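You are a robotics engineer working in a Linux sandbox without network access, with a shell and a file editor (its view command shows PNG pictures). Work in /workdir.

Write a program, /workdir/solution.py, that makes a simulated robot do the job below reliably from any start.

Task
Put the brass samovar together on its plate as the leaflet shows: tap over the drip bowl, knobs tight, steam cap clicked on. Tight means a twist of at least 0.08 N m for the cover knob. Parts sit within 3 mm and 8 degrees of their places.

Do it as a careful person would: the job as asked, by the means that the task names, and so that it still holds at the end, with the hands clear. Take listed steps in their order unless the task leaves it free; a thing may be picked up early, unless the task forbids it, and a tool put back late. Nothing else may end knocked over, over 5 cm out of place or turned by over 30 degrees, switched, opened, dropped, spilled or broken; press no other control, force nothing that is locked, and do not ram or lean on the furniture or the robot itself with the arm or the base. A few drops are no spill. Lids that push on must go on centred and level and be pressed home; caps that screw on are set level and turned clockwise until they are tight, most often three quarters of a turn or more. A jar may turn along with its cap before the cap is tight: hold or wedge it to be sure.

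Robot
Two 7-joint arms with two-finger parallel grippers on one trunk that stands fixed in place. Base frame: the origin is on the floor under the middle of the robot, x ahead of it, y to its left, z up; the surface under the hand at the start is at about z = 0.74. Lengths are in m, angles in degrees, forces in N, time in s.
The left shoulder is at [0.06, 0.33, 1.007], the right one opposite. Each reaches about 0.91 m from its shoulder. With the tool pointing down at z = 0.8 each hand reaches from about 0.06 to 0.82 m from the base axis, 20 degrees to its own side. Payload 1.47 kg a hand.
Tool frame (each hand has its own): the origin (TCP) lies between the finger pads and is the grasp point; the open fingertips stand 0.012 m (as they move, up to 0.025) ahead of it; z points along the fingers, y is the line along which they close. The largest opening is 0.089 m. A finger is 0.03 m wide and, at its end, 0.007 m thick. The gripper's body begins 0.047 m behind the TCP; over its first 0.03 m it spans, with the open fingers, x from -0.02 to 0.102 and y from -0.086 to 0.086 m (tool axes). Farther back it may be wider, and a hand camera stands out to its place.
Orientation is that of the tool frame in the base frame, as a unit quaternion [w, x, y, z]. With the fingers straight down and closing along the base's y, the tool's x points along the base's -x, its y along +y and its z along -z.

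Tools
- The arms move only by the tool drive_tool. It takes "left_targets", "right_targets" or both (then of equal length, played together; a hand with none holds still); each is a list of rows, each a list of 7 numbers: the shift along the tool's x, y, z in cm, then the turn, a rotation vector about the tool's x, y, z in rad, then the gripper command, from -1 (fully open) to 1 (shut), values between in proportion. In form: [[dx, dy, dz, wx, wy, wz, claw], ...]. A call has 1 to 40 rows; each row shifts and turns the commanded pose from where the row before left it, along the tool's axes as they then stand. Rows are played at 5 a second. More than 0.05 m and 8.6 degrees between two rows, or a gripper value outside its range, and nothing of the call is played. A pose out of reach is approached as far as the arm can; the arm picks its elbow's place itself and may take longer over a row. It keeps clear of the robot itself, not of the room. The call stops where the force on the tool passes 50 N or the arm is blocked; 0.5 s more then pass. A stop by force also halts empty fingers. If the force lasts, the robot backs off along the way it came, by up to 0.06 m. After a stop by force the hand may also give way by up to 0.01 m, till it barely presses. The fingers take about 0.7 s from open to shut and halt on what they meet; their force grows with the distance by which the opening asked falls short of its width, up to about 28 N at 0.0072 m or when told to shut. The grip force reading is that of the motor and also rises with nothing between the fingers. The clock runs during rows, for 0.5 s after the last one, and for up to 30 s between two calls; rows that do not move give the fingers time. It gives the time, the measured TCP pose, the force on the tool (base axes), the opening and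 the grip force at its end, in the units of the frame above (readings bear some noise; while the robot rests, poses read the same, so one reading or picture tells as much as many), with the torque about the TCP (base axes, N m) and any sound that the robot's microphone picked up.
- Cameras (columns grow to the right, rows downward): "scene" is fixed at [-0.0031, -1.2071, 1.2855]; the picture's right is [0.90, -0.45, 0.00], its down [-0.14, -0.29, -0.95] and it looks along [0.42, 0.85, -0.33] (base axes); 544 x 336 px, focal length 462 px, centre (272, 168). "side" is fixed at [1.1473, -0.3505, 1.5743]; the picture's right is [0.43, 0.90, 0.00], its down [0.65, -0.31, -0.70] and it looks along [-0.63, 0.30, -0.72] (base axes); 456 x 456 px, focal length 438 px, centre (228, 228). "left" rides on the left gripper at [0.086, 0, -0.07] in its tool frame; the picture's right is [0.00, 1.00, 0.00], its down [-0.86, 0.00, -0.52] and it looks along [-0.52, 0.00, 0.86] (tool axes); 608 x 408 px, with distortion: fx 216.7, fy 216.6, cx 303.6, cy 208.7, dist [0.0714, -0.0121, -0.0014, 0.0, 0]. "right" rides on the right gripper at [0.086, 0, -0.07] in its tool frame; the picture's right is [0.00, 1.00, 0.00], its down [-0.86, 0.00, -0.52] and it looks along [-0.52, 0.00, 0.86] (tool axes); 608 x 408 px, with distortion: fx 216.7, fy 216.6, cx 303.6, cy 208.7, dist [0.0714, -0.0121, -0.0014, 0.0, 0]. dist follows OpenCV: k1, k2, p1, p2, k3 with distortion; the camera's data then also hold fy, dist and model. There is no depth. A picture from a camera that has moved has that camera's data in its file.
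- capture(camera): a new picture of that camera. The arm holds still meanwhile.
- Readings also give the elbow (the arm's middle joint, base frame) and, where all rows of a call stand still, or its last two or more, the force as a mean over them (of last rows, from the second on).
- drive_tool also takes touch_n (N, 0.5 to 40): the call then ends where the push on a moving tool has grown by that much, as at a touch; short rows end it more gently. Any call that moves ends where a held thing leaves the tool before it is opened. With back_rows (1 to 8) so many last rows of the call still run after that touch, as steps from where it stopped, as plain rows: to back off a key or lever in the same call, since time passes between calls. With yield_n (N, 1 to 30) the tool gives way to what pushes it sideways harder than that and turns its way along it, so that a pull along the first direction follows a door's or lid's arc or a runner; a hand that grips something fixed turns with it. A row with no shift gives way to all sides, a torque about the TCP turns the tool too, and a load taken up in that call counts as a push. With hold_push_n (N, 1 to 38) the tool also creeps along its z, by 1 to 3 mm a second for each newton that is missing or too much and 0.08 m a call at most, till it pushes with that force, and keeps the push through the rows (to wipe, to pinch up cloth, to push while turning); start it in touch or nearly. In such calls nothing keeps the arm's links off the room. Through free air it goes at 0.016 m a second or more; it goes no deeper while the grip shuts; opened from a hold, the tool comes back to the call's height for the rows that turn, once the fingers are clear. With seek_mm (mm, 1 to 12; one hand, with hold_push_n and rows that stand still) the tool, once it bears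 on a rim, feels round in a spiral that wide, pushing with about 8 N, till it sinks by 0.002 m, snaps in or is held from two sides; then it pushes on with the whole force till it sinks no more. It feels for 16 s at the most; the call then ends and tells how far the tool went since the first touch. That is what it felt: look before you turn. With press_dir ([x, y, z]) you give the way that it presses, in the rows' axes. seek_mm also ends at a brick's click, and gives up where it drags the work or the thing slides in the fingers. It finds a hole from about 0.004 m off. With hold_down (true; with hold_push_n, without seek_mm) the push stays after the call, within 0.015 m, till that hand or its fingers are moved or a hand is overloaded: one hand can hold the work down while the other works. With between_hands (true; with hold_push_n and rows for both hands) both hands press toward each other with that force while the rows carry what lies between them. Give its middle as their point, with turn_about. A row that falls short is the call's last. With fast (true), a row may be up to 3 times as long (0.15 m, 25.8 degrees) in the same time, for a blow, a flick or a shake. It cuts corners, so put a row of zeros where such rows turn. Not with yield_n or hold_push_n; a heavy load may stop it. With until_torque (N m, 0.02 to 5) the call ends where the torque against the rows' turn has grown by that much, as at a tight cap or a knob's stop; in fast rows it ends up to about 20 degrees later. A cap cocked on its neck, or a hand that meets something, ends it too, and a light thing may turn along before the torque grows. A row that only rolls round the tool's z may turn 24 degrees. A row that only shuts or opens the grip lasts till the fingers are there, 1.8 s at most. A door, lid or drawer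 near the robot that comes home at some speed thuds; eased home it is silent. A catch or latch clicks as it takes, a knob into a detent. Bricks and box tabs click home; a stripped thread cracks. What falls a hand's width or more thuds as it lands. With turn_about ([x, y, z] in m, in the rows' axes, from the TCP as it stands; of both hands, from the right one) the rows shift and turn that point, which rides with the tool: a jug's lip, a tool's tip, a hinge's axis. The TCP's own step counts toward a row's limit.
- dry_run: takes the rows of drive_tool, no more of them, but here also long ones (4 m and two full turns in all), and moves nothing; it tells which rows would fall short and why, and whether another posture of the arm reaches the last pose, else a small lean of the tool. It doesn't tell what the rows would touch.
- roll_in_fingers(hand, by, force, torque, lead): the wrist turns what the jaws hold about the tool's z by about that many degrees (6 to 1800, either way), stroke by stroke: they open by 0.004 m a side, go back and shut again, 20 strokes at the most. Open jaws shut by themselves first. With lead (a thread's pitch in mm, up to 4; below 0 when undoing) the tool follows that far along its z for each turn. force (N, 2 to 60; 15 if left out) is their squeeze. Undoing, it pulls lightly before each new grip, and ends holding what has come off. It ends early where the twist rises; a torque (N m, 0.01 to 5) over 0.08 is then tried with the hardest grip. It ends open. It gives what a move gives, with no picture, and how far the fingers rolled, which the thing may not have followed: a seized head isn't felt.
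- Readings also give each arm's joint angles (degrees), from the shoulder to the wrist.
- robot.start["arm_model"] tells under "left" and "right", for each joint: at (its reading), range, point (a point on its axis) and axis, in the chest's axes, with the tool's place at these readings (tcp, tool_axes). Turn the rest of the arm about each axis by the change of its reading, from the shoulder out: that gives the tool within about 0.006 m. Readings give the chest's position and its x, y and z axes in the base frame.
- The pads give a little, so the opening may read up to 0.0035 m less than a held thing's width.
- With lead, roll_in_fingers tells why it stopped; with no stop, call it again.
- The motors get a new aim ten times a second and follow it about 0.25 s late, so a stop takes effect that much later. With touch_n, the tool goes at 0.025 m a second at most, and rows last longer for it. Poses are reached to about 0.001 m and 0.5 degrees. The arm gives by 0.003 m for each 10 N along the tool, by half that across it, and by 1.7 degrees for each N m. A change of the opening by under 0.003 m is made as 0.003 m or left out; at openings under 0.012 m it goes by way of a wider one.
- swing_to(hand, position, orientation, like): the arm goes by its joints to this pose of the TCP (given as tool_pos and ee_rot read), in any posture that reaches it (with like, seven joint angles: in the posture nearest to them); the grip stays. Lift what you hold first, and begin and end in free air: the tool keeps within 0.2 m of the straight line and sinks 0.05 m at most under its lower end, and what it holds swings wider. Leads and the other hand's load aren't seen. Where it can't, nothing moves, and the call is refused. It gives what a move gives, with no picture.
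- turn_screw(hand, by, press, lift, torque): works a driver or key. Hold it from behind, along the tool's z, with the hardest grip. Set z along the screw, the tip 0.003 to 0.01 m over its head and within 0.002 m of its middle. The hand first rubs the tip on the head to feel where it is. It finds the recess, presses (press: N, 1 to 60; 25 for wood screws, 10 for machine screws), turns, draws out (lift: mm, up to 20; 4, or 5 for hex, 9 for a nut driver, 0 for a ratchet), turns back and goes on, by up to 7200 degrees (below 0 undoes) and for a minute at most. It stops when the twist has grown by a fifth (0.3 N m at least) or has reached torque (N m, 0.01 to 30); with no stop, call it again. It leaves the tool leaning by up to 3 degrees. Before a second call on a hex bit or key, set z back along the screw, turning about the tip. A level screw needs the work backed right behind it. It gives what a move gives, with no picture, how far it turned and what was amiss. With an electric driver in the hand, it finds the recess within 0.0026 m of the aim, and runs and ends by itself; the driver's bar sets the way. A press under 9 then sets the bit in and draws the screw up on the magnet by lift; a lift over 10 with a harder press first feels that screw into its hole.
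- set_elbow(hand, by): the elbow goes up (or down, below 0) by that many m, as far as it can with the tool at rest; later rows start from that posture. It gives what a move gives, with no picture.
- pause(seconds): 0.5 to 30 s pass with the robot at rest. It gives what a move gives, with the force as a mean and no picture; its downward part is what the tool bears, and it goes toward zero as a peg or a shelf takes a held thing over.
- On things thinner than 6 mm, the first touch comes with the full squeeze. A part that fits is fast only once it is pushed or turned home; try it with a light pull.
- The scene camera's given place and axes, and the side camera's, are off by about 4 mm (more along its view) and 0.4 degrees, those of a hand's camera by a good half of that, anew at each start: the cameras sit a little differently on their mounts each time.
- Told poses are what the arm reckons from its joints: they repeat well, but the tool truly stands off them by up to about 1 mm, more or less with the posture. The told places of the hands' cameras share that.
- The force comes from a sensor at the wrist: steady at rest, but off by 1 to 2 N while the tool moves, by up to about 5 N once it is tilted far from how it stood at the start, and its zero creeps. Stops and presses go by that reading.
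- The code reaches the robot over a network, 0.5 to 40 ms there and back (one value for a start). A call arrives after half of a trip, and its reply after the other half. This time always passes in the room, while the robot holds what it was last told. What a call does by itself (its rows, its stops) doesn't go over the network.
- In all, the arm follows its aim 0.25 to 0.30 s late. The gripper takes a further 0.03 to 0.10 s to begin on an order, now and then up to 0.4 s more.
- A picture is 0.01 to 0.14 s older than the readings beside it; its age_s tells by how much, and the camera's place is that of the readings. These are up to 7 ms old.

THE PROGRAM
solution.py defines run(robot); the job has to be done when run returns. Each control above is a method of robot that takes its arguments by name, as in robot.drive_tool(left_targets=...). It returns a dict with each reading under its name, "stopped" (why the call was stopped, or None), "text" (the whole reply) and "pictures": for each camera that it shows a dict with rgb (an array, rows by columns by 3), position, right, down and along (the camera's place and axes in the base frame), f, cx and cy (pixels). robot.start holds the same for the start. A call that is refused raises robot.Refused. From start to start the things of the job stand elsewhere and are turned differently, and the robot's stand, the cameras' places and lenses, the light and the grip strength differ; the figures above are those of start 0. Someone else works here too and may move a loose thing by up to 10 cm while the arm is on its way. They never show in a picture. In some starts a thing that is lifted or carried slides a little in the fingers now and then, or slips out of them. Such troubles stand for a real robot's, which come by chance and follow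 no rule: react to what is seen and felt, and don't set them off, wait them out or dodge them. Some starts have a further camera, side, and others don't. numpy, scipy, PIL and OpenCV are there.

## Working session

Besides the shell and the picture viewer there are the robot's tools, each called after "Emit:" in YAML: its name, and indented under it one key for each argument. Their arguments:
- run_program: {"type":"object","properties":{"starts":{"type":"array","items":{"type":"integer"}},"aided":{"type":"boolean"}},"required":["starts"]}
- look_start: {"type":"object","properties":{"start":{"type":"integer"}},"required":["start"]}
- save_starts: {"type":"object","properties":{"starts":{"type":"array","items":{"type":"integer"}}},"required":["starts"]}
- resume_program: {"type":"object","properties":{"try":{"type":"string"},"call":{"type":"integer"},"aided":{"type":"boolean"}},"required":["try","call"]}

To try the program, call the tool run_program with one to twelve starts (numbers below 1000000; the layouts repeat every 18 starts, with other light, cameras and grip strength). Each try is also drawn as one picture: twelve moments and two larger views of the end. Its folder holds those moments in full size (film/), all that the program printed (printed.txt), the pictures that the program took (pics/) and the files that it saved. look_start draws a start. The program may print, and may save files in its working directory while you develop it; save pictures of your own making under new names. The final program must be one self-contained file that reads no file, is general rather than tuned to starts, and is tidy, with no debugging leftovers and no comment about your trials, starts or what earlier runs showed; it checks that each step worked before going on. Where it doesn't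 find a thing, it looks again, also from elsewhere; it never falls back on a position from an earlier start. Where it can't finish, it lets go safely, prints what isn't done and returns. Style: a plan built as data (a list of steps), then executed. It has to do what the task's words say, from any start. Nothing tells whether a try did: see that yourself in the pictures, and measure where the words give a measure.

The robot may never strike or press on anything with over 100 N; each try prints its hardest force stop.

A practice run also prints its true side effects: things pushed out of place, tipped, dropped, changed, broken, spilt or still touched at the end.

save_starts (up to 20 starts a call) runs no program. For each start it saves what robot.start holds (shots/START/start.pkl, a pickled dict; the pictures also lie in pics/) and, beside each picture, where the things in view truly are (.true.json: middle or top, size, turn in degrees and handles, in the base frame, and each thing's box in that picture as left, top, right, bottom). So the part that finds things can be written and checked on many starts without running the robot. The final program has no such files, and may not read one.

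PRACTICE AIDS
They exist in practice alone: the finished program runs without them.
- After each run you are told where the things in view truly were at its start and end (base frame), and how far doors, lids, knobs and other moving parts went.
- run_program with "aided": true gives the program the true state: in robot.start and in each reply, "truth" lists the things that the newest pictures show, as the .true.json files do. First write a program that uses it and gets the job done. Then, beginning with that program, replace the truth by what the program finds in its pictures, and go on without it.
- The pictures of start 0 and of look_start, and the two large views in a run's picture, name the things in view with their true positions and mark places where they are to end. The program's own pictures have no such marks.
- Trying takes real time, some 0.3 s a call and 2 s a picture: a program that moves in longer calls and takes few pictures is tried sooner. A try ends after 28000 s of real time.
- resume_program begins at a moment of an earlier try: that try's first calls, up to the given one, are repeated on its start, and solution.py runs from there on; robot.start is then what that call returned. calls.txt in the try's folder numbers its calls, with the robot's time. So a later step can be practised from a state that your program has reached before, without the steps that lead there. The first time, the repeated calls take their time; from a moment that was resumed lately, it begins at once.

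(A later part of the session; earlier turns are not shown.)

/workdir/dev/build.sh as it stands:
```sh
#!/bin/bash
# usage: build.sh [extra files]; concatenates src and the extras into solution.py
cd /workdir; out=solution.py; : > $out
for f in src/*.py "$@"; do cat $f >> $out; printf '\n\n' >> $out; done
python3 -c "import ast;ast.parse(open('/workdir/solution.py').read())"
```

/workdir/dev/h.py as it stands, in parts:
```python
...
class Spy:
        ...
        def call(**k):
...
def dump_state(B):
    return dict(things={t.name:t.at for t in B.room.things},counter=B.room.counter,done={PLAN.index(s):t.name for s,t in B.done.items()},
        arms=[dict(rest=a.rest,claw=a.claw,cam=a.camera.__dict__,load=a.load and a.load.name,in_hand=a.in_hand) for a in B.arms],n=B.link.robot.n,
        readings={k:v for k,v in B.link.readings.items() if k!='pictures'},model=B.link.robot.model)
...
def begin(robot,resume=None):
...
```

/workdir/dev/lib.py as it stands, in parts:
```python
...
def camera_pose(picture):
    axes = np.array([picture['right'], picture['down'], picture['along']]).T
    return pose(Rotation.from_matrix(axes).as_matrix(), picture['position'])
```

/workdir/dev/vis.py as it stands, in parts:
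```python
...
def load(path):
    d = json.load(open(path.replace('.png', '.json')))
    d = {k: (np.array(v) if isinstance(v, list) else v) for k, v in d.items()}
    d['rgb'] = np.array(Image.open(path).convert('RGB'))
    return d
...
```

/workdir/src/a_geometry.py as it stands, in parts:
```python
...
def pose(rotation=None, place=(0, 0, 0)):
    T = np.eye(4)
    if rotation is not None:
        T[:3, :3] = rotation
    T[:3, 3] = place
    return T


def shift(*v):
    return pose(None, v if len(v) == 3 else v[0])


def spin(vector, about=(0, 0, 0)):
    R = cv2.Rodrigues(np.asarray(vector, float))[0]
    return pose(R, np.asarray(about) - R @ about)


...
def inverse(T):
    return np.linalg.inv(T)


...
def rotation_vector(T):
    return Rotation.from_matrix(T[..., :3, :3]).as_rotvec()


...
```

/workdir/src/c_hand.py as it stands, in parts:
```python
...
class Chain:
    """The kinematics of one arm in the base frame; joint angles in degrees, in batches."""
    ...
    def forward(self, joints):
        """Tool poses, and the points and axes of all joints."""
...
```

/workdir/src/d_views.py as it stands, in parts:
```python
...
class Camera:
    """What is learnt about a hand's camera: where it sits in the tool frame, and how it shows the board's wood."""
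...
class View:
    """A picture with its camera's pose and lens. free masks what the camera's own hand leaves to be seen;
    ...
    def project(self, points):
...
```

```bash
cd /workdir/runs/009_start8; head -20 printed.txt; sed -n '28,200p' log.txt | cut -c1-210; ls dbg
```

```text
== step 0 foot at call 38 clock 53.6 real 114
  load true-mine [ 1.2 -2.  -0.6] tilt 0/0.4 yaw 151.0/-149.4 
  base true-mine [ 0.5 -0.7  1.3] tilt 0/0.3 yaw 0.0/-0.1
off (np.float64(0.0049332195042356445), np.float64(0.6490632846428384)) [ 0.0007 -0.0026 -0.0041]
  load true-mine [ 0.5 -1.7 -0.6] tilt 1/0.9 yaw 151.0/-149.4 
  base true-mine [ 0.8 -0.3  1.3] tilt 0/0.5 yaw 0.0/-0.1
off (np.float64(0.0018883510965608335), np.float64(0.5819548490125562)) [-0.0017  0.0008 -0.0001]
  load true-mine [-0.5 -1.1 -0.5] tilt 1/0.7 yaw 151.0/-149.4 
  base true-mine [0.8 0.1 1.3] tilt 0/0.8 yaw 0.0/0.0
off (np.float64(0.00043716849021828885), np.float64(0.3659650815849191)) [-0.0003  0.0002  0.0003]
down stopped in row 6 (right hand): the force on the tool changed by as much as was asked; the commanded pose now lies on the row's line, as far along as the tool got [-0.0001  0.0005  0.0007] [ 0.2  0.1 -1.4]
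seated [-0.0001  0.0011  0.0002] 0.07976749259334621
== step 1 bowl at call 76 clock 138.2 real 211
  load true-mine [ 0.7 -0.7  0.6] tilt 1/0.3 yaw 60.0/-45.0 
  base true-mine [-0.8 -0.3  1.2] tilt 0/0.7 yaw 0.0/1.0
off (np.float64(0.003496889348840787), np.float64(0.4863132698523538)) [ 0.0014 -0.0004 -0.0032]
  load true-mine [ 0.2 -1.1  1. ] tilt 1/1.2 yaw 60.0/-45.0 
  base true-mine [-1.9 -0.7  1.1] tilt 0/0.7 yaw 0.0/0.5
off (np.float64(0.0017123357635848097), np.float64(0.603283590302429)) [0.0009 0.0014 0.0003]
  load true-mine [-0.  -0.7  0.9] tilt 1/1.0 yaw 60.0/-45.0 
28 t42.6 r54 swing_to left   [0.5274, 0.1506, 0.9453] F [0.2, 0.0, 0.3] M [-0.02, 0.05, 0.0] gap 0.0887 0.0  
29 tNone r55 capture left  
30 t43.8 r55 swing_to left   [0.6094, 0.1509, 0.9811] F [-0.4, -0.5, 0.5] M [0.02, 0.02, 0.04] gap 0.0887 0.1  
31 tNone r57 capture left  
32 t47.2 r60 swing_to left   [0.61, 0.4134, 0.9823] F [-0.4, -0.5, 0.4] M [0.02, 0.0, 0.04] gap 0.0887 0.2  
33 tNone r61 capture left  
34 t48.7 r62 swing_to left   [0.5279, 0.4011, 0.9465] F [-0.3, -0.5, 0.5] M [0.03, 0.0, 0.02] gap 0.0887 0.1  
35 tNone r63 capture left  
36 t51.1 r65 swing_to left   [0.5259, 0.3682, 1.2525] F [-0.2, 0.0, 0.2] M [-0.03, 0.03, -0.04] gap 0.0887 0.1  
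37 t53.6 r67 swing_to left   [0.2918, 0.3307, 1.1506] F [-0.5, 0.1, -0.2] M [-0.04, -0.04, 0.0] gap 0.0887 0.1  
38 tNone r69 capture left  
== step 0 foot
39 t85.5 r130 swing_to right   [0.5326, -0.0956, 1.1899] F [0.9, -0.9, 0.0] M [0.02, 0.02, 0.17] gap 0.0887 0.1  
40 t87.5 r132 swing_to right   [0.4077, 0.1557, 0.8784] F [0.6, 0.1, 0.4] M [-0.05, 0.09, 0.02] gap 0.0887 0.1  
41 tNone r133 capture right  
42 t88.8 r135 drive_tool right 1x[0.0, 0.0, 0.0, 0.0, 0.0, 0.0] c-0.53  [0.4078, 0.1555, 0.8784] F [0.5, 0.0, 0.7] M [-0.06, 0.08, 0.03] gap 0.068 0.0  
43 t91.6 r137 swing_to right   [0.4518, 0.1717, 0.8578] F [-0.1, 0.2, 0.1] M [-0.05, -0.04, -0.01] gap 0.068 0.1  
44 tNone r138 capture right  
45 t92.7 r139 drive_tool right 2x[-0.03, 0.06, 2.49, 0.0, -0.0, -0.0] c-0.53  [0.4572, 0.175, 0.8339] F [-0.1, 0.0, 0.3] M [-0.02, -0.01, -0.01] gap 0.068 0.1  
46 t93.4 r140 drive_tool right 1x[0.0, -0.08, 0.02, 0.0, -0.0, -0.0] c-0.53  [0.4561, 0.1759, 0.8349] F [0.1, -0.3, 0.5] M [0.01, 0.04, 0.01] gap 0.068 0.1  
47 t94.2 r140 drive_tool right 1x[-0.01, 0.06, 0.12, 0.0, -0.0, -0.0] c-0.53  [0.4568, 0.1753, 0.8328] F [0.2, 0.2, 0.4] M [-0.05, 0.03, 0.0] gap 0.068 0.0  
48 t95.7 r141 drive_tool right 5x[0.04, -0.02, 2.32, -0.01, -0.0, 0.0] c-0.53 {'touch_n': 5} [0.4614, 0.1807, 0.8109] F [0.1, -0.1, 0.6] M [-0.01, 0.03, 0.0] gap 0.068 0.1  
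49 t97.4 r144 drive_tool right 1x[0.0, 0.0, 0.0, 0.0, 0.0, 0.0] c1.00  [0.4616, 0.1807, 0.8111] F [0.3, 0.0, 0.6] M [-0.02, 0.04, 0.0] gap 0.0533 27.7  
50 t98.9 r147 drive_tool right 5x[1.02, -0.0, -3.87, -0.0, 0.0, -0.0] c1.00  [0.4614, 0.18, 0.8509] F [0.2, -0.1, -2.2] M [-0.02, 0.04, 0.0] gap 0.0533 27.8  
51 t100.0 r148 swing_to right   [0.6285, 0.0328, 0.8284] F [0.0, 0.9, -2.1] M [-0.1, 0.01, -0.01] gap 0.0533 27.8  
52 tNone r149 capture right  
53 t118.0 r178 swing_to left   [0.4957, 0.0354, 0.8842] F [-0.5, -0.1, 0.0] M [-0.03, -0.04, 0.01] gap 0.0887 0.1  
54 t118.9 r179 swing_to left   [0.4987, 0.0336, 0.8446] F [-0.4, -0.6, 0.4] M [0.01, 0.03, 0.06] gap 0.0887 0.1  
55 tNone r181 capture left  
56 t120.0 r182 drive_tool right 1x[-0.16, 0.19, 0.38, -0.01, -0.0, -0.0] c1.00  [0.6302, 0.029, 0.824] F [0.4, 0.0, -1.9] M [-0.02, 0.06, 0.0] gap 0.0533 26.8  
57 t120.7 r183 drive_tool right 1x[0.01, 0.01, -0.02, -0.0, -0.0, -0.0] c1.00  [0.6304, 0.0292, 0.8244] F [0.1, 0.1, -2.7] M [-0.03, 0.0, 0.0] gap 0.0533 27.8  
58 t121.4 r184 drive_tool right 1x[-0.03, 0.02, 0.02, -0.0, 0.01, 0.0] c1.00  [0.6301, 0.0291, 0.8245] F [0.0, 0.2, -1.8] M [-0.04, 0.02, -0.02] gap 0.0533 27.3  
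59 tNone r185 capture right  
60 tNone r186 capture left  
61 t122.5 r187 drive_tool right 1x[-0.06, -0.12, -0.01, 0.01, -0.01, 0.0] c1.00  [0.6294, 0.0289, 0.8247] F [0.0, -0.1, -2.0] M [-0.01, 0.0, -0.01] gap 0.0533 27.6  
62 t123.3 r188 drive_tool right 1x[0.0, -0.1, 0.03, 0.0, 0.01, 0.0] c1.00  [0.6285, 0.0298, 0.8237] F [0.3, -0.1, -2.4] M [0.0, 0.04, 0.01] gap 0.0533 27.4  
63 t124.0 r189 drive_tool right 1x[0.06, 0.02, -0.06, -0.0, -0.0, -0.0] c1.00  [0.629, 0.0299, 0.8245] F [0.4, 0.1, -2.3] M [-0.03, 0.06, 0.0] gap 0.0533 27.7  
64 tNone r190 capture right  
65 tNone r191 capture left  
66 t125.1 r193 drive_tool right 1x[-0.04, -0.05, -0.04, -0.0, 0.01, -0.0] c1.00  [0.6284, 0.0306, 0.8245] F [0.3, 0.0, -2.1] M [-0.01, 0.05, 0.0] gap 0.0533 27.7  
67 t125.8 r194 drive_tool right 1x[-0.03, 0.04, -0.03, 0.0, -0.01, -0.0] c1.00  [0.6278, 0.0297, 0.8249] F [0.2, 0.0, -2.2] M [-0.01, 0.04, 0.0] gap 0.0533 27.1  
68 t126.6 r195 drive_tool right 1x[0.06, -0.0, 0.03, 0.0, -0.01, -0.0] c1.00  [0.6288, 0.0306, 0.8249] F [0.2, 0.0, -2.1] M [-0.02, 0.04, 0.0] gap 0.0533 28.0  
69 t131.7 r201 swing_to left   [0.2918, 0.3307, 1.1515] F [0.0, -0.4, -0.2] M [0.01, -0.02, 0.03] gap 0.0887 0.0  
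70 t132.6 r202 drive_tool right 1x[-0.13, 0.01, 0.26, -0.0, 0.01, -0.0] c1.00  [0.6281, 0.0296, 0.8217] F [0.2, 0.1, -2.3] M [-0.03, 0.02, 0.0] gap 0.0533 27.5  
71 t133.3 r204 drive_tool right 1x[0.05, -0.03, -0.04, -0.0, 0.01, -0.0] c1.00  [0.6287, 0.0304, 0.8223] F [0.0, -0.1, -2.0] M [-0.01, 0.01, 0.0] gap 0.0533 28.1  
72 t134.0 r205 drive_tool right 1x[-0.05, 0.01, -0.01, 0.0, -0.01, -0.0] c1.00  [0.6281, 0.0296, 0.8225] F [0.1, 0.2, -2.0] M [-0.06, 0.02, -0.01] gap 0.0533 27.9  
73 t135.9 r207 drive_tool right 6x[-0.23, -0.05, 1.05, 0.0, -0.0, 0.0] c1.00 {'touch_n': 4} [0.6287, 0.0305, 0.8155] F [0.2, 0.1, -1.4] M [0.03, 0.0, -0.02] gap 0.0527 28.0 stopped in row 6 (right hand): the fo
   TEXT ["right joints allow a turn about the tool's z of: [200.0, -210.0]", "stopped in row 6 (right hand): the force on the tool changed by as much as was asked; the commanded pose now lies on the row's line,
74 t136.9 r208 drive_tool right 1x[0.0, 0.0, 0.0, 0.0, 0.0, 0.0] c-0.53  [0.6288, 0.0305, 0.8157] F [-0.2, -0.1, 0.2] M [0.0, -0.02, -0.01] gap 0.0684 0.1  
75 t138.2 r210 drive_tool right 4x[0.0, -0.0, -5.0, 0.0, -0.0, 0.0] c-0.53  [0.6174, 0.0242, 0.8635] F [0.2, 0.2, 0.1] M [-0.04, 0.02, 0.01] gap 0.0684 0.1  
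76 tNone r211 capture right  
== step 1 bowl
77 t139.7 r213 swing_to left   [0.292, 0.3307, 1.1513] F [0.1, -0.4, 0.0] M [0.01, 0.02, 0.02] gap 0.0887 0.0  
78 t141.6 r215 swing_to right   [0.447, 0.2609, 0.8665] F [0.0, 0.4, 0.3] M [-0.06, -0.01, 0.01] gap 0.0684 0.1  
79 tNone r216 capture right  
80 t143.1 r218 drive_tool right 1x[0.0, 0.0, 0.0, 0.0, 0.0, 0.0] c-0.93  [0.4483, 0.2606, 0.8661] F [0.6, 0.3, 0.5] M [-0.08, 0.06, 0.04] gap 0.0864 0.1  
81 t145.2 r220 swing_to right   [0.4654, 0.2919, 0.8345] F [0.2, 0.0, 0.3] M [-0.04, 0.03, 0.02] gap 0.0864 0.0  
82 tNone r221 capture right  
83 t146.3 r222 drive_tool right 2x[0.0, 0.06, 2.76, -0.0, 0.0, 0.0] c-0.93  [0.4684, 0.2984, 0.8077] F [0.3, 0.3, 0.0] M [-0.06, 0.03, 0.01] gap 0.0864 0.0  
84 t147.0 r223 drive_tool right 1x[0.01, -0.07, -0.01, 0.0, -0.0, 0.0] c-0.93  [0.4679, 0.2992, 0.8079] F [-0.1, 0.5, 0.0] M [-0.07, -0.02, -0.01] gap 0.0864 0.1  
85 t147.7 r224 drive_tool right 1x[-0.06, 0.0, -0.01, 0.0, -0.0, 0.0] c-0.93  [0.4675, 0.2987, 0.8084] F [0.0, 0.4, 0.1] M [-0.08, 0.0, -0.01] gap 0.0864 0.0  
86 t149.3 r225 drive_tool right 5x[-0.01, 0.03, 2.25, 0.0, 0.0, -0.01] c-0.93 {'touch_n': 5} [0.469, 0.3037, 0.7864] F [0.3, 0.1, 0.2] M [-0.03, 0.03, 0.01] gap 0.0864 0.0  
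87 t150.7 r227 drive_tool right 1x[0.0, 0.0, 0.0, 0.0, 0.0, 0.0] c1.00  [0.4693, 0.3035, 0.7864] F [0.5, 0.1, 0.4] M [-0.04, 0.08, 0.03] gap 0.0697 27.9  
88 t152.3 r230 drive_tool right 5x[1.06, -0.0, -3.86, 0.0, -0.0, 0.0] c1.00  [0.4695, 0.3034, 0.8256] F [0.1, 0.7, -0.6] M [-0.12, 0.01, -0.01] gap 0.0697 27.8  
89 t154.8 r235 swing_to right   [0.5219, 0.0285, 0.8035] F [-0.1, 0.9, -0.2] M [-0.14, -0.05, 0.02] gap 0.0697 27.8  
90 tNone r236 capture right  
91 t182.7 r294 swing_to left   [0.6113, 0.5192, 1.1997] F [0.2, 0.0, 0.3] M [-0.04, 0.04, -0.01] gap 0.0887 0.1  
92 t185.5 r300 swing_to left   [0.5204, 0.1529, 0.9304] F [-0.1, -0.1, 0.0] M [0.01, -0.01, 0.01] gap 0.0887 0.0  
93 t186.6 r302 swing_to left   [0.5351, 0.1473, 0.8403] F [0.1, -0.4, -0.1] M [0.03, 0.0, -0.02] gap 0.0887 0.1  
94 tNone r303 capture left  
95 t187.7 r305 drive_tool right 1x[-0.18, 0.08, 0.28, 0.0, -0.01, 0.0] c1.00  [0.5233, 0.028, 0.8003] F [-0.3, 0.5, -0.3] M [-0.09, -0.08, 0.0] gap 0.0697 27.6  
96 t188.4 r307 drive_tool right 1x[-0.03, -0.02, 0.03, 0.0, 0.0, 0.0] c1.00  [0.5233, 0.0282, 0.8002] F [-0.3, 0.5, -0.2] M [-0.09, -0.07, 0.01] gap 0.0697 28.2  
97 t189.2 r308 drive_tool right 1x[-0.04, -0.03, 0.02, 0.0, 0.0, 0.0] c1.00  [0.5233, 0.0281, 0.7999] F [-0.3, 1.0, -0.6] M [-0.15, -0.04, 0.02] gap 0.0697 28.0  
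98 tNone r309 capture right  
99 tNone r311 capture left  
100 t190.3 r313 drive_tool right 1x[0.03, 0.13, -0.03, -0.01, 0.0, -0.0] c1.00  [0.5246, 0.0284, 0.8003] F [0.0, 0.7, -0.4] M [-0.1, -0.03, 0.01] gap 0.0697 27.4  
101 t191.0 r314 drive_tool right 1x[0.09, 0.02, 0.03, 0.0, 0.0, 0.0] c1.00  [0.5235, 0.0291, 0.8002] F [0.0, 0.4, -0.5] M [-0.08, -0.02, 0.01] gap 0.0697 27.8  
102 t191.8 r316 drive_tool right 1x[-0.03, 0.04, -0.01, 0.0, 0.0, 0.0] c1.00  [0.5244, 0.0298, 0.7999] F [-0.2, 0.7, -0.8] M [-0.11, -0.06, 0.01] gap 0.0697 28.1  
103 tNone r317 capture right  
104 tNone r318 capture left  
105 t192.9 r320 drive_tool right 1x[-0.03, -0.04, -0.05, -0.01, 0.0, -0.0] c1.00  [0.5236, 0.0289, 0.8008] F [0.0, 0.4, -0.3] M [-0.07, -0.03, 0.01] gap 0.0697 27.1  
106 t193.6 r322 drive_tool right 1x[-0.05, 0.08, 0.04, 0.01, -0.01, -0.0] c1.00  [0.525, 0.0287, 0.8] F [0.1, 0.6, -0.6] M [-0.09, -0.01, 0.02] gap 0.0697 27.9  
107 t194.4 r324 drive_tool right 1x[0.08, -0.01, -0.01, -0.01, 0.0, -0.0] c1.00  [0.5243, 0.0298, 0.7998] F [0.0, 0.5, -0.5] M [-0.1, -0.03, 0.01] gap 0.0697 28.2  
108 t195.7 r327 swing_to left   [0.5194, 0.1537, 0.9307] F [0.2, -0.1, -0.1] M [-0.02, 0.01, -0.01] gap 0.0887 0.1  
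109 t198.3 r334 swing_to left   [0.6095, 0.5218, 1.2003] F [0.1, 0.2, -0.3] M [-0.03, -0.02, -0.04] gap 0.0887 0.0  
110 t201.0 r340 swing_to left   [0.2921, 0.3312, 1.1507] F [0.0, -0.5, -0.1] M [0.01, -0.01, 0.06] gap 0.0887 0.0  
111 t201.7 r342 drive_tool right 1x[-0.1, -0.04, 0.18, 0.0, 0.0, 0.0] c1.00  [0.5248, 0.0291, 0.7986] F [-0.4, 0.4, -0.8] M [-0.06, -0.08, -0.02] gap 0.0697 28.0  
112 t202.5 r344 drive_tool right 1x[0.01, -0.02, 0.09, -0.01, 0.0, -0.0] c1.00  [0.5245, 0.0291, 0.7981] F [-0.1, 0.5, -0.9] M [-0.07, -0.03, 0.01] gap 0.0697 27.8  
113 t203.2 r345 drive_tool right 1x[0.01, -0.0, 0.03, 0.0, 0.0, 0.0] c1.00  [0.5244, 0.0289, 0.7965] F [-0.1, 0.5, -0.6] M [-0.08, -0.02, 0.02] gap 0.0697 27.7  
114 t204.6 r349 drive_tool right 5x[-0.21, 0.02, 0.9, 0.0, 0.0, 0.0] c1.00 {'touch_n': 4} [0.5231, 0.0299, 0.7939] F [-0.8, 0.3, 0.1] M [-0.04, -0.03, 0.01] gap 0.0697 28.4 stopped in row 4 (right hand): the fo
   TEXT ["right joints allow a turn about the tool's z of: [310.0, -100.0]", "stopped in row 4 (right hand): the force on the tool changed by as much as was asked; the commanded pose now lies on the row's line,
115 t205.5 r351 drive_tool right 1x[0.0, 0.0, 0.0, 0.0, 0.0, 0.0] c-0.93  [0.5239, 0.0292, 0.794] F [-0.1, 0.5, 0.3] M [-0.09, -0.03, 0.01] gap 0.086 0.1  
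116 t206.8 r353 drive_tool right 4x[-0.0, 0.0, -5.0, 0.0, -0.0, -0.0] c-0.93  [0.5329, 0.0205, 0.8425] F [-0.5, -0.2, -0.4] M [0.01, -0.07, -0.03] gap 0.086 0.2  
117 tNone r354 capture right  
== step 2 tank
118 t210.5 r360 swing_to right   [0.6708, -0.2856, 1.2468] F [0.5, -1.1, 0.3] M [0.02, 0.04, 0.17] gap 0.086 0.1  
119 t213.7 r363 swing_to right   [0.2896, -0.3238, 1.1586] F [0.8, -0.4, 0.3] M [0.01, 0.1, 0.09] gap 0.086 0.1  
120 t216.2 r367 swing_to left   [0.5828, 0.3146, 1.2522] F [-0.2, 0.2, -0.2] M [-0.06, -0.02, -0.06] gap 0.0887 0.1  
121 t218.1 r370 swing_to left   [0.6574, 0.2416, 0.9743] F [-0.1, 0.1, -0.7] M [-0.04, -0.04, -0.03] gap 0.0887 0.0  
122 tNone r371 capture left  
123 t219.8 r373 drive_tool left 1x[0.0, 0.0, 0.0, 0.0, 0.0, 0.0] c0.57  [0.6571, 0.2426, 0.974] F [-0.4, -0.1, -0.1] M [-0.02, -0.03, -0.01] gap 0.0187 0.1  
124 t223.7 r378 swing_to left   [0.7127, 0.2185, 0.9236] F [-0.2, -0.1, -0.2] M [0.01, -0.02, 0.0] gap 0.0187 0.0  
125 tNone r379 capture left  
126 t224.7 r380 drive_tool left 1x[-0.02, 0.01, 1.04, 0.0, -0.0, 0.0] c0.57  [0.7127, 0.219, 0.9138] F [-0.2, 0.0, 0.2] M [0.0, -0.02, -0.01] gap 0.0187 0.1  
127 t225.4 r383 drive_tool left 1x[0.01, 0.05, 0.06, 0.0, -0.0, 0.0] c0.57  [0.7118, 0.2185, 0.9124] F [-0.2, -0.1, -0.1] M [0.0, -0.04, -0.01] gap 0.0187 0.1  
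128 t226.2 r384 drive_tool left 1x[0.05, -0.04, -0.08, 0.0, -0.0, 0.0] c0.57  [0.7132, 0.2185, 0.9134] F [0.0, 0.0, -0.1] M [0.0, 0.01, -0.01] gap 0.0187 0.1  
129 t228.5 r387 drive_tool left 9x[-0.07, 0.03, 4.02, 0.0, -0.0, 0.0] c0.57 {'touch_n': 5} [0.712, 0.219, 0.8725] F [0.3, -0.2, 0.1] M [0.02, 0.06, 0.0] gap 0.0187 0.0  
130 t229.4 r390 drive_tool left 1x[0.0, 0.0, 0.0, 0.0, 0.0, 0.0] c1.00  [0.7121, 0.2187, 0.8726] F [0.4, -0.6, 0.0] M [-0.02, 0.0, -0.03] gap 0.0052 26.9  
131 t230.9 r393 drive_tool left 5x[0.0, -0.03, -4.0, 0.0, -0.0, 0.0] c1.00  [0.7124, 0.219, 0.9123] F [-0.1, 0.2, -5.2] M [-0.25, 0.14, -0.01] gap 0.0052 26.7  
132 t232.1 r396 swing_to left   [0.7099, 0.2194, 0.9532] F [-0.2, 0.0, -4.2] M [-0.22, 0.12, -0.01] gap 0.0052 27.3  
133 t236.1 r404 swing_to left   [0.6813, 0.0602, 0.9367] F [0.1, -0.2, -5.1] M [0.14, -0.19, -0.02] gap 0.0052 27.3  
134 tNone r406 capture left  
135 t240.7 r415 swing_to right   [0.5197, -0.0083, 0.9074] F [0.6, -0.6, 0.2] M [0.01, 0.07, 0.1] gap 0.086 0.1  
136 tNone r417 capture right  
137 t241.8 r419 drive_tool left 1x[-0.03, -0.11, 0.43, 0.01, -0.0, 0.01] c1.00  [0.6795, 0.0596, 0.9329] F [0.1, -0.2, -4.9] M [0.15, -0.2, -0.01] gap 0.0052 27.2  
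138 t242.5 r421 drive_tool left 1x[-0.07, 0.08, 0.03, -0.0, 0.0, 0.01] c1.00  [0.6808, 0.0593, 0.9332] F [0.1, 0.3, -5.0] M [0.06, -0.21, -0.02] gap 0.0052 27.8  
139 t243.4 r423 drive_tool left 1x[0.02, -0.02, 0.07, 0.0, 0.0, -0.0] c1.00  [0.6803, 0.0591, 0.931] F [0.2, 0.2, -5.0] M [0.08, -0.19, -0.02] gap 0.0052 26.9  
140 tNone r424 capture left  
141 tNone r425 capture right  
142 t244.5 r428 drive_tool left 1x[0.06, -0.02, -0.16, -0.0, -0.01, -0.01] c1.00  [0.6801, 0.0601, 0.9326] F [-0.1, 0.1, -5.0] M [0.11, -0.19, -0.02] gap 0.0052 26.6  
143 t245.2 r430 drive_tool left 1x[-0.04, -0.05, -0.0, 0.0, 0.0, -0.01] c1.00  [0.68, 0.0588, 0.9337] F [0.3, -0.2, -4.4] M [0.15, -0.18, -0.01] gap 0.0052 27.2  
144 t246.0 r431 drive_tool left 1x[0.07, 0.03, 0.1, -0.0, -0.0, 0.0] c1.00  [0.6799, 0.0597, 0.9313] F [0.2, -0.1, -5.3] M [0.13, -0.17, 0.0] gap 0.0052 27.6  
145 tNone r433 capture left  
146 tNone r434 capture right  
147 t247.1 r437 drive_tool left 1x[-0.02, 0.02, -0.11, 0.01, -0.0, -0.0] c1.00  [0.6807, 0.0597, 0.9329] F [0.0, -0.2, -4.8] M [0.14, -0.22, -0.01] gap 0.0052 27.5  
148 t247.8 r439 drive_tool left 1x[0.02, -0.05, 0.05, -0.0, 0.0, 0.0] c1.00  [0.68, 0.0601, 0.9328] F [0.0, 0.1, -4.6] M [0.1, -0.2, -0.01] gap 0.0052 27.2  
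149 t248.6 r441 drive_tool left 1x[-0.05, -0.01, 0.04, 0.0, 0.0, -0.0] c1.00  [0.6801, 0.0591, 0.9325] F [0.3, 0.0, -4.6] M [0.11, -0.17, -0.01] gap 0.0052 26.9  
150 t252.8 r451 swing_to right   [0.2897, -0.3237, 1.1585] F [0.9, -0.5, 0.3] M [0.0, 0.11, 0.1] gap 0.086 0.0  
151 t253.6 r452 drive_tool left 1x[0.04, 0.03, 0.3, -0.0, -0.0, 0.0] c1.00  [0.6799, 0.06, 0.9297] F [0.1, -0.1, -4.8] M [0.13, -0.19, -0.01] gap 0.0052 27.0  
152 t254.3 r455 drive_tool left 1x[-0.04, 0.01, 0.03, -0.0, -0.0, -0.0] c1.00  [0.6805, 0.0599, 0.9291] F [-0.1, 0.1, -4.9] M [0.09, -0.22, -0.01] gap 0.0052 26.8  
153 t255.0 r456 drive_tool left 1x[-0.0, -0.04, -0.03, -0.0, 0.0, 0.0] c1.00  [0.6799, 0.0593, 0.9291] F [0.4, -0.5, -4.7] M [0.19, -0.16, -0.02] gap 0.0052 26.6  
154 t257.6 r463 drive_tool left 9x[0.02, 0.06, 1.77, 0.01, -0.0, -0.0] c1.00 {'touch_n': 4} [0.6808, 0.0603, 0.9152] F [0.3, 0.3, -2.8] M [0.12, -0.1, -0.01] gap 0.0052 27.3 stopped in row 9 (left hand): the fo
   TEXT ["left joints allow a turn about the tool's z of: [340.0, -30.0]", "stopped in row 9 (left hand): the force on the tool changed by as much as was asked; the commanded pose now lies on the row's line, as
155 t258.5 r465 drive_tool left 1x[0.0, 0.0, 0.0, 0.0, 0.0, 0.0] c0.57  [0.68, 0.0593, 0.9157] F [-0.1, 0.1, 0.1] M [-0.02, -0.01, -0.01] gap 0.0187 0.2  
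156 t259.9 r466 drive_tool left 4x[-0.0, 0.0, -5.0, -0.0, 0.0, 0.0] c0.57  [0.6808, 0.06, 0.9649] F [0.1, 0.3, -0.7] M [-0.05, 0.03, -0.01] gap 0.0187 0.1  
157 tNone r468 capture left  
== step 3 lever
158 t260.8 r469 swing_to right   [0.2898, -0.3236, 1.1585] F [0.8, -0.4, 0.4] M [0.0, 0.11, 0.09] gap 0.086 0.0  
159 t262.2 r471 swing_to left   [0.6687, 0.0643, 1.1416] F [-0.5, 0.2, 0.0] M [-0.04, -0.03, -0.01] gap 0.0187 0.0  
160 t264.6 r474 swing_to left   [0.6288, 0.3596, 0.827] F [0.5, 0.3, 0.1] M [-0.05, 0.04, 0.04] gap 0.0187 0.0  
161 tNone r475 capture left  
162 t265.7 r476 drive_tool left 1x[0.0, 0.0, 0.0, 0.0, 0.0, 0.0] c0.72  [0.6289, 0.3594, 0.827] F [0.5, 0.3, -0.2] M [-0.01, 0.05, 0.04] gap 0.0121 0.0  
163 t267.8 r479 swing_to left   [0.6477, 0.3675, 0.8217] F [0.2, 0.3, -0.2] M [-0.03, 0.02, 0.02] gap 0.0121 0.1  
164 tNone r481 capture left  
== end
055_sight_foot.pkl
055_sight_foot.png
060_sight_foot.pkl
060_sight_foot.png
065_sight_foot.pkl
065_sight_foot.png
094_sight_bowl.pkl
094_sight_bowl.png
099_sight_bowl.pkl
099_sight_bowl.png
104_sight_bowl.pkl
104_sight_bowl.png
136_sight_tank.pkl
136_sight_tank.png
141_sight_tank.pkl
141_sight_tank.png
146_sight_tank.pkl
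146_sight_tank.png
```

View /workdir/runs/009_start8/film.png

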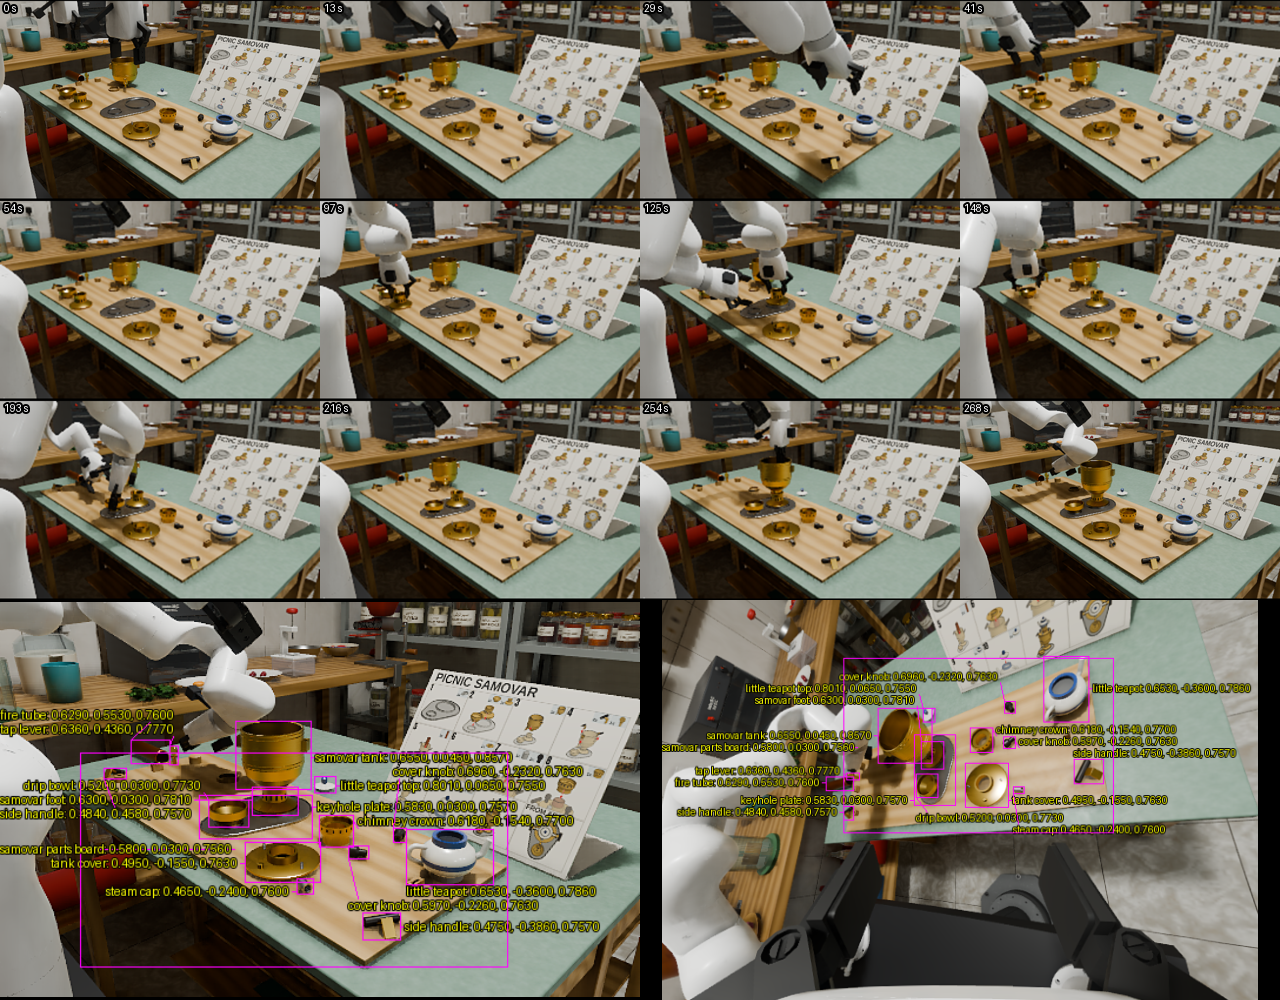

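```bash
cd /workdir; cat > dev/x2.py <<'E'
RESUME='009_start8/state_164.pkl'
def run(robot):
    B=begin(robot,RESUME); a=B.arms[0]; out=[]
    print(list(robot.start.keys()))
    moves=[[0]*6]*3+[[0,.05,0,0,0,0]]*3+[[0,-.05,0,0,0,0]]*3+[[.2,0,0,0,0,0],[-.2,0,0,0,0,0],[0,0,-.2,0,0,0],[0,0,.2,0,0,0],[0,1,0,0,0,0],[0,-1,0,0,0,0],[0,0,-1,0,0,0],[0,0,1,0,0,0],[0]*6,[0,.02,0,0,0,0],[0,.02,0,0,0,0],[0,-.04,0,0,0,0]]
    for m in moves:
        r=B.link.call('drive_tool',left_targets=[m+[a.claw]])
        c=B.link.robot.capture(camera='left')
        out.append((m,a.tool,a.joints,c['pictures']['left'],{k:v for k,v in c.items() if k!='pictures'}, list(r.get('pictures',{}))))
    print(out[-1][4:],r['text'])
    pickle.dump((out,dump_state(B)),open('noise.pkl','wb'))
E
dev/build.sh dev/h.py dev/x2.py
```

```text
(no output)
```

Emit:
resume_program:
  try: "009_start8"
  call: 164

```text
start 8: the program ran to its end; ended at 284 s after 42 calls; force stops 0; side effects: none; picture: runs/010_start8/film.png
truly, at the start (base frame, m): keyhole plate middle [0.583, 0.03, 0.757], turned -90.0 degrees; samovar foot middle [0.463, 0.181, 0.777], turned 75.0 degrees; drip bowl middle [0.47, 0.305, 0.769], turned -90.0 degrees; samovar tank middle [0.73, 0.242, 0.814], turned -36.0 degrees; tap lever middle [0.636, 0.436, 0.777], turned 100.0 degrees; fire tube middle [0.629, 0.553, 0.76], turned 0.0 degrees; tank cover middle [0.495, -0.155, 0.763], turned -90.0 degrees; side handle middle [0.484, 0.458, 0.757], turned 22.0 degrees; side handle middle [0.475, -0.386, 0.757], turned 62.0 degrees; chimney crown middle [0.618, -0.154, 0.77], turned 149.0 degrees; little teapot middle [0.653, -0.36, 0.786], turned 143.0 degrees; little teapot top middle [0.801,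 0.065, 0.755], turned -108.0 degrees; cover knob middle [0.698, -0.235, 0.762], turned 144.0 degrees; cover knob middle [0.594, -0.227, 0.762], turned 15.0 degrees; steam cap middle [0.463, -0.24, 0.76], turned -2.0 degrees; samovar parts board middle [0.58, 0.03, 0.756], turned -90.0 degrees
truly, at the end (base frame, m): keyhole plate middle [0.583, 0.03, 0.757], turned -90.0 degrees; samovar foot middle [0.63, 0.03, 0.781], turned 61.0 degrees; drip bowl middle [0.52, 0.03, 0.773], turned -27.0 degrees; samovar tank middle [0.655, 0.045, 0.857], turned 121.0 degrees; tap lever middle [0.636, 0.436, 0.777], turned 100.0 degrees; fire tube middle [0.629, 0.553, 0.76], turned 0.0 degrees; tank cover middle [0.495, -0.155, 0.763], turned -90.0 degrees; side handle middle [0.484, 0.458, 0.757], turned 22.0 degrees; side handle middle [0.475, -0.386, 0.757], turned 62.0 degrees; chimney crown middle [0.618, -0.154, 0.77], turned 149.0 degrees; little teapot middle [0.653, -0.36, 0.786], turned 143.0 degrees; little teapot top middle [0.801, 0.065, 0.755], turned -108.0 degrees; cover knob middle [0.696, -0.232, 0.763], turned 118.0 degrees; cover knob middle [0.597, -0.226, 0.763], turned 27.0 degrees; steam cap middle [0.465, -0.24, 0.76], turned -11.0 degrees; samovar parts board middle [0.58, 0.03, 0.756], turned -90.0 degrees
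['stopped', 'text', 'clock', 'left_tool_pos', 'left_ee_rot', 'left_wrist_force', 'left_moment', 'left_finger_gap', 'left_grasp_force', 'left_joint angles', 'left_elbow', 'right_tool_pos', 'right_ee_rot', 'right_wrist_force', 'right_moment', 'right_finger_gap', 'right_grasp_force', 'right_joint angles', 'right_elbow', 'chest position', 'chest axes', 'taken', 'pictures', 'arm_model']
({'stopped': None, 'text': 'taken', 'taken': ''}, []) clock: 283.7
left_tool_pos: [0.6483, 0.3671, 0.8222]
left_ee_rot: [-0.384, 0.558, 0.663, 0.32]
left_wrist_force: [0.4, 0.1, 0.0]
left_moment: [-0.02, 0.02, 0.04]
left_finger_gap: 0.0121
left_grasp_force: 0.0
left_joint angles: [18.8, 54.3, -5.3, 73.1, -47.8, 87.8, 132.3]
left_elbow: [0.316, 0.2481, 1.1351]
right_tool_pos: [0.2896, -0.3237, 1.1583]
right_ee_rot: [-0.253, 0.886, -0.107, 0.375]
right_wrist_force: [0.3, -0.6, 0.6]
right_moment: [0.0, 0.08, 0.07]
right_finger_gap: 0.086
right_grasp_force: 0.0
right_joint angles: [-32.1, -47.1, -12.2, 136.8, -137.2, -71.7, 144.3]
right_elbow: [-0.098, -0.2439, 1.2441]
left joints allow a turn about the tool's z of: [310.0, -90.0]
chest position: [-0.0, 0.0001, 1.0071]
chest axes: [[1.0, 0.0, 0.0], [0.0, 1.0, 0.0], [0.0, 0.0, 1.0]]
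```

```bash
cd /workdir/dev; cat > tmp.py <<'E'
from ov import *
out,S=pickle.load(open('../runs/010_start8/noise.pkl','rb'))
ch=Chain(S['model']['left'],pose(None,S['readings']['chest position']))
cam=Camera(**S['arms'][0]['cam']); T0=out[0][1]
V=[View(o[3],cam,T0) for o in out]
g0=cv2.cvtColor(V[0].rgb,cv2.COLOR_RGB2GRAY); m=np.zeros_like(g0); m[5:230,5:-5]=1
p0=cv2.goodFeaturesToTrack(g0,300,0.01,6,mask=m)
def rays(v,p):
    K=np.array([[v.focal[0],0,v.centre[0]-.5],[0,v.focal[1],v.centre[1]-.5],[0,0,1]]); u=cv2.undistortPoints(p,K,np.array(v.lens)).reshape(-1,2); return np.c_[u,np.ones(len(u))]
r=rays(V[0],p0)@V[0].eye[:3,:3].T; e=V[0].eye[:3,3]; P=e+r*((0.755-e[2])/r[:,2])[:,None]; ok=(r[:,2]<0)&(np.linalg.norm(P-e,axis=1)<.35)
print(ok.sum())
from scipy.optimize import least_squares
cmd=np.zeros(3); rows=[]
for o,v in zip(out,V):
    p1,st,_=cv2.calcOpticalFlowPyrLK(g0,cv2.cvtColor(v.rgb,cv2.COLOR_RGB2GRAY),p0,None,winSize=(15,15)); k=ok&(st[:,0]>0)
    def f(x):
        v.eye=T0@shift(x[:3])@spin(x[3:])@cam.mount; return (v.project(P[k])-.5-p1[k,0]).ravel()
    x=least_squares(f,np.zeros(6),loss='soft_l1',f_scale=.15,x_scale=.001).x; cmd=cmd+np.array(o[0][:3])*10
    told=inverse(T0)@o[1]; tc=inverse(T0)@ (camera_pose(o[3])@inverse(camera_pose(out[0][3]))@T0); fk=inverse(ch.forward(out[0][2][None])[0][0])@ch.forward(o[2][None])[0][0]
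    F=lambda a:' '.join(f'{b:5.2f}' for b in a)
    print('cmd',F(cmd),'| vis',F(x[:3]*1000),'|',F(np.degrees(x[3:])),'| told',F(told[:3,3]*1000),'|',F(np.degrees(rotation_vector(told))),'| cam',F(tc[:3,3]*1000),'| fk',F(fk[:3,3]*1000))
E
python3 tmp.py
```

```text
128
cmd  0.00  0.00  0.00 | vis -0.00 -0.00  0.00 | -0.00  0.00 -0.00 | told  0.00  0.00  0.00 |  0.00 -0.00  0.00 | cam -0.00  0.00 -0.00 | fk  0.00 -0.00  0.00
cmd  0.00  0.00  0.00 | vis  0.37 -1.21 -0.59 | -0.35 -0.18 -0.06 | told  0.00  0.00  0.00 |  0.00 -0.00  0.00 | cam  0.13  0.02  0.03 | fk  0.00 -0.00  0.00
cmd  0.00  0.00  0.00 | vis  0.18 -0.27 -0.15 | -0.08 -0.07 -0.01 | told -0.05 -0.02 -0.09 |  0.00 -0.00  0.00 | cam  0.08 -0.00 -0.05 | fk  0.00 -0.00  0.00
cmd  0.00  0.50  0.00 | vis  0.20 -0.31 -0.17 | -0.09 -0.08 -0.02 | told  0.00  0.00  0.00 |  0.00 -0.00  0.00 | cam  0.13  0.02  0.02 | fk  0.00 -0.00  0.00
cmd  0.00  1.00  0.00 | vis  0.48  0.98 -0.78 | -0.13 -0.18 -0.03 | told  0.41  0.90 -0.30 |  0.04  0.04 -0.08 | cam  0.15  0.77 -0.14 | fk  1.18  1.41  0.83
cmd  0.00  1.50  0.00 | vis  0.11  0.48 -0.36 | -0.04 -0.05  0.01 | told  0.33  0.57 -0.43 |  0.00 -0.00  0.00 | cam  0.10  0.56 -0.43 | fk  1.12  1.08 -0.18
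cmd  0.00  1.00  0.00 | vis  0.17  0.47 -0.38 | -0.05 -0.09  0.00 | told  0.26  0.47 -0.36 |  0.00 -0.00  0.00 | cam  0.10  0.54 -0.42 | fk  1.12  1.08 -0.18
cmd  0.00  0.50  0.00 | vis  0.17  0.35 -0.38 | -0.08 -0.09 -0.00 | told  0.25  0.57 -0.38 |  0.00 -0.00  0.00 | cam  0.10  0.55 -0.42 | fk  1.12  1.08 -0.18
cmd  0.00  0.00  0.00 | vis  0.46  0.04 -0.81 | -0.20 -0.21 -0.03 | told  0.25  0.57 -0.38 |  0.00 -0.00  0.00 | cam  0.10  0.56 -0.42 | fk  1.12  1.08 -0.18
cmd  2.00  0.00  0.00 | vis  3.18 -0.31 -0.73 | -0.12 -0.33 -0.17 | told  2.49 -0.07 -0.49 |  0.00 -0.00  0.00 | cam  2.34 -0.10 -0.75 | fk  2.34  0.03 -0.28
cmd  0.00  0.00  0.00 | vis -0.55 -1.08 -1.11 | -0.27 -0.04  0.05 | told -0.25 -0.35 -0.84 |  0.00 -0.00  0.00 | cam -0.68 -0.32 -0.79 | fk  0.76  0.26 -0.69
cmd  0.00  0.00 -2.00 | vis -0.42 -0.57 -2.03 | -0.28  0.03  0.01 | told  0.23  0.39 -2.21 |  0.00 -0.00  0.00 | cam -0.06  0.34 -2.29 | fk  0.88  0.86 -1.42
cmd  0.00  0.00  0.00 | vis -0.72 -0.62 -0.70 | -0.13  0.09  0.04 | told  0.01 -0.45 -0.97 |  0.00 -0.00  0.00 | cam -0.58 -0.28 -0.62 | fk  0.16  0.29 -0.82
cmd  0.00 10.00  0.00 | vis -1.64 12.04  1.77 |  1.12  0.28  0.49 | told  0.12  9.24 -0.07 |  0.04  0.04 -0.08 | cam -0.21  9.22 -0.03 | fk  0.02  9.60  0.31
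cmd  0.00  0.00  0.00 | vis -0.11 -1.44 -0.45 | -0.38 -0.12  0.00 | told -0.05 -0.39  0.11 | -0.11  0.11  0.02 | cam -0.35 -0.39  0.37 | fk -0.45 -0.31  0.63
cmd  0.00  0.00 -10.00 | vis -1.62 -4.35 -10.38 | -1.12  0.26 -0.12 | told  0.07 -0.56 -10.25 |  0.00 -0.00  0.00 | cam -0.18 -0.62 -10.10 | fk  0.75 -0.07 -9.46
cmd  0.00  0.00  0.00 | vis  0.64 -1.24 -0.67 | -0.36 -0.16 -0.03 | told  0.37 -0.30 -0.15 |  0.00 -0.00  0.00 | cam  0.22 -0.29 -0.03 | fk  1.66  0.57  0.64
cmd  0.00  0.00  0.00 | vis  0.34 -0.44 -0.15 | -0.09 -0.08 -0.02 | told  0.34 -0.38 -0.00 |  0.00 -0.00  0.00 | cam  0.07 -0.38  0.13 | fk  1.35  0.28  0.64
cmd  0.00  0.20  0.00 | vis  0.51 -1.08 -0.45 | -0.27 -0.18 -0.03 | told  0.29 -0.40 -0.09 |  0.00 -0.00  0.00 | cam  0.02 -0.40  0.05 | fk  1.35  0.28  0.64
cmd  0.00  0.40  0.00 | vis -0.09 -0.75 -1.18 | -0.34 -0.16 -0.04 | told  0.15  0.17 -0.94 |  0.00 -0.00  0.00 | cam -0.30  0.37 -0.51 | fk  0.52  0.79 -0.38
cmd  0.00  0.00  0.00 | vis -0.25 -0.03 -0.76 | -0.12 -0.05  0.02 | told  0.12  0.09 -0.79 |  0.00 -0.00  0.00 | cam -0.31  0.26 -0.34 | fk  0.52  0.79 -0.38
```

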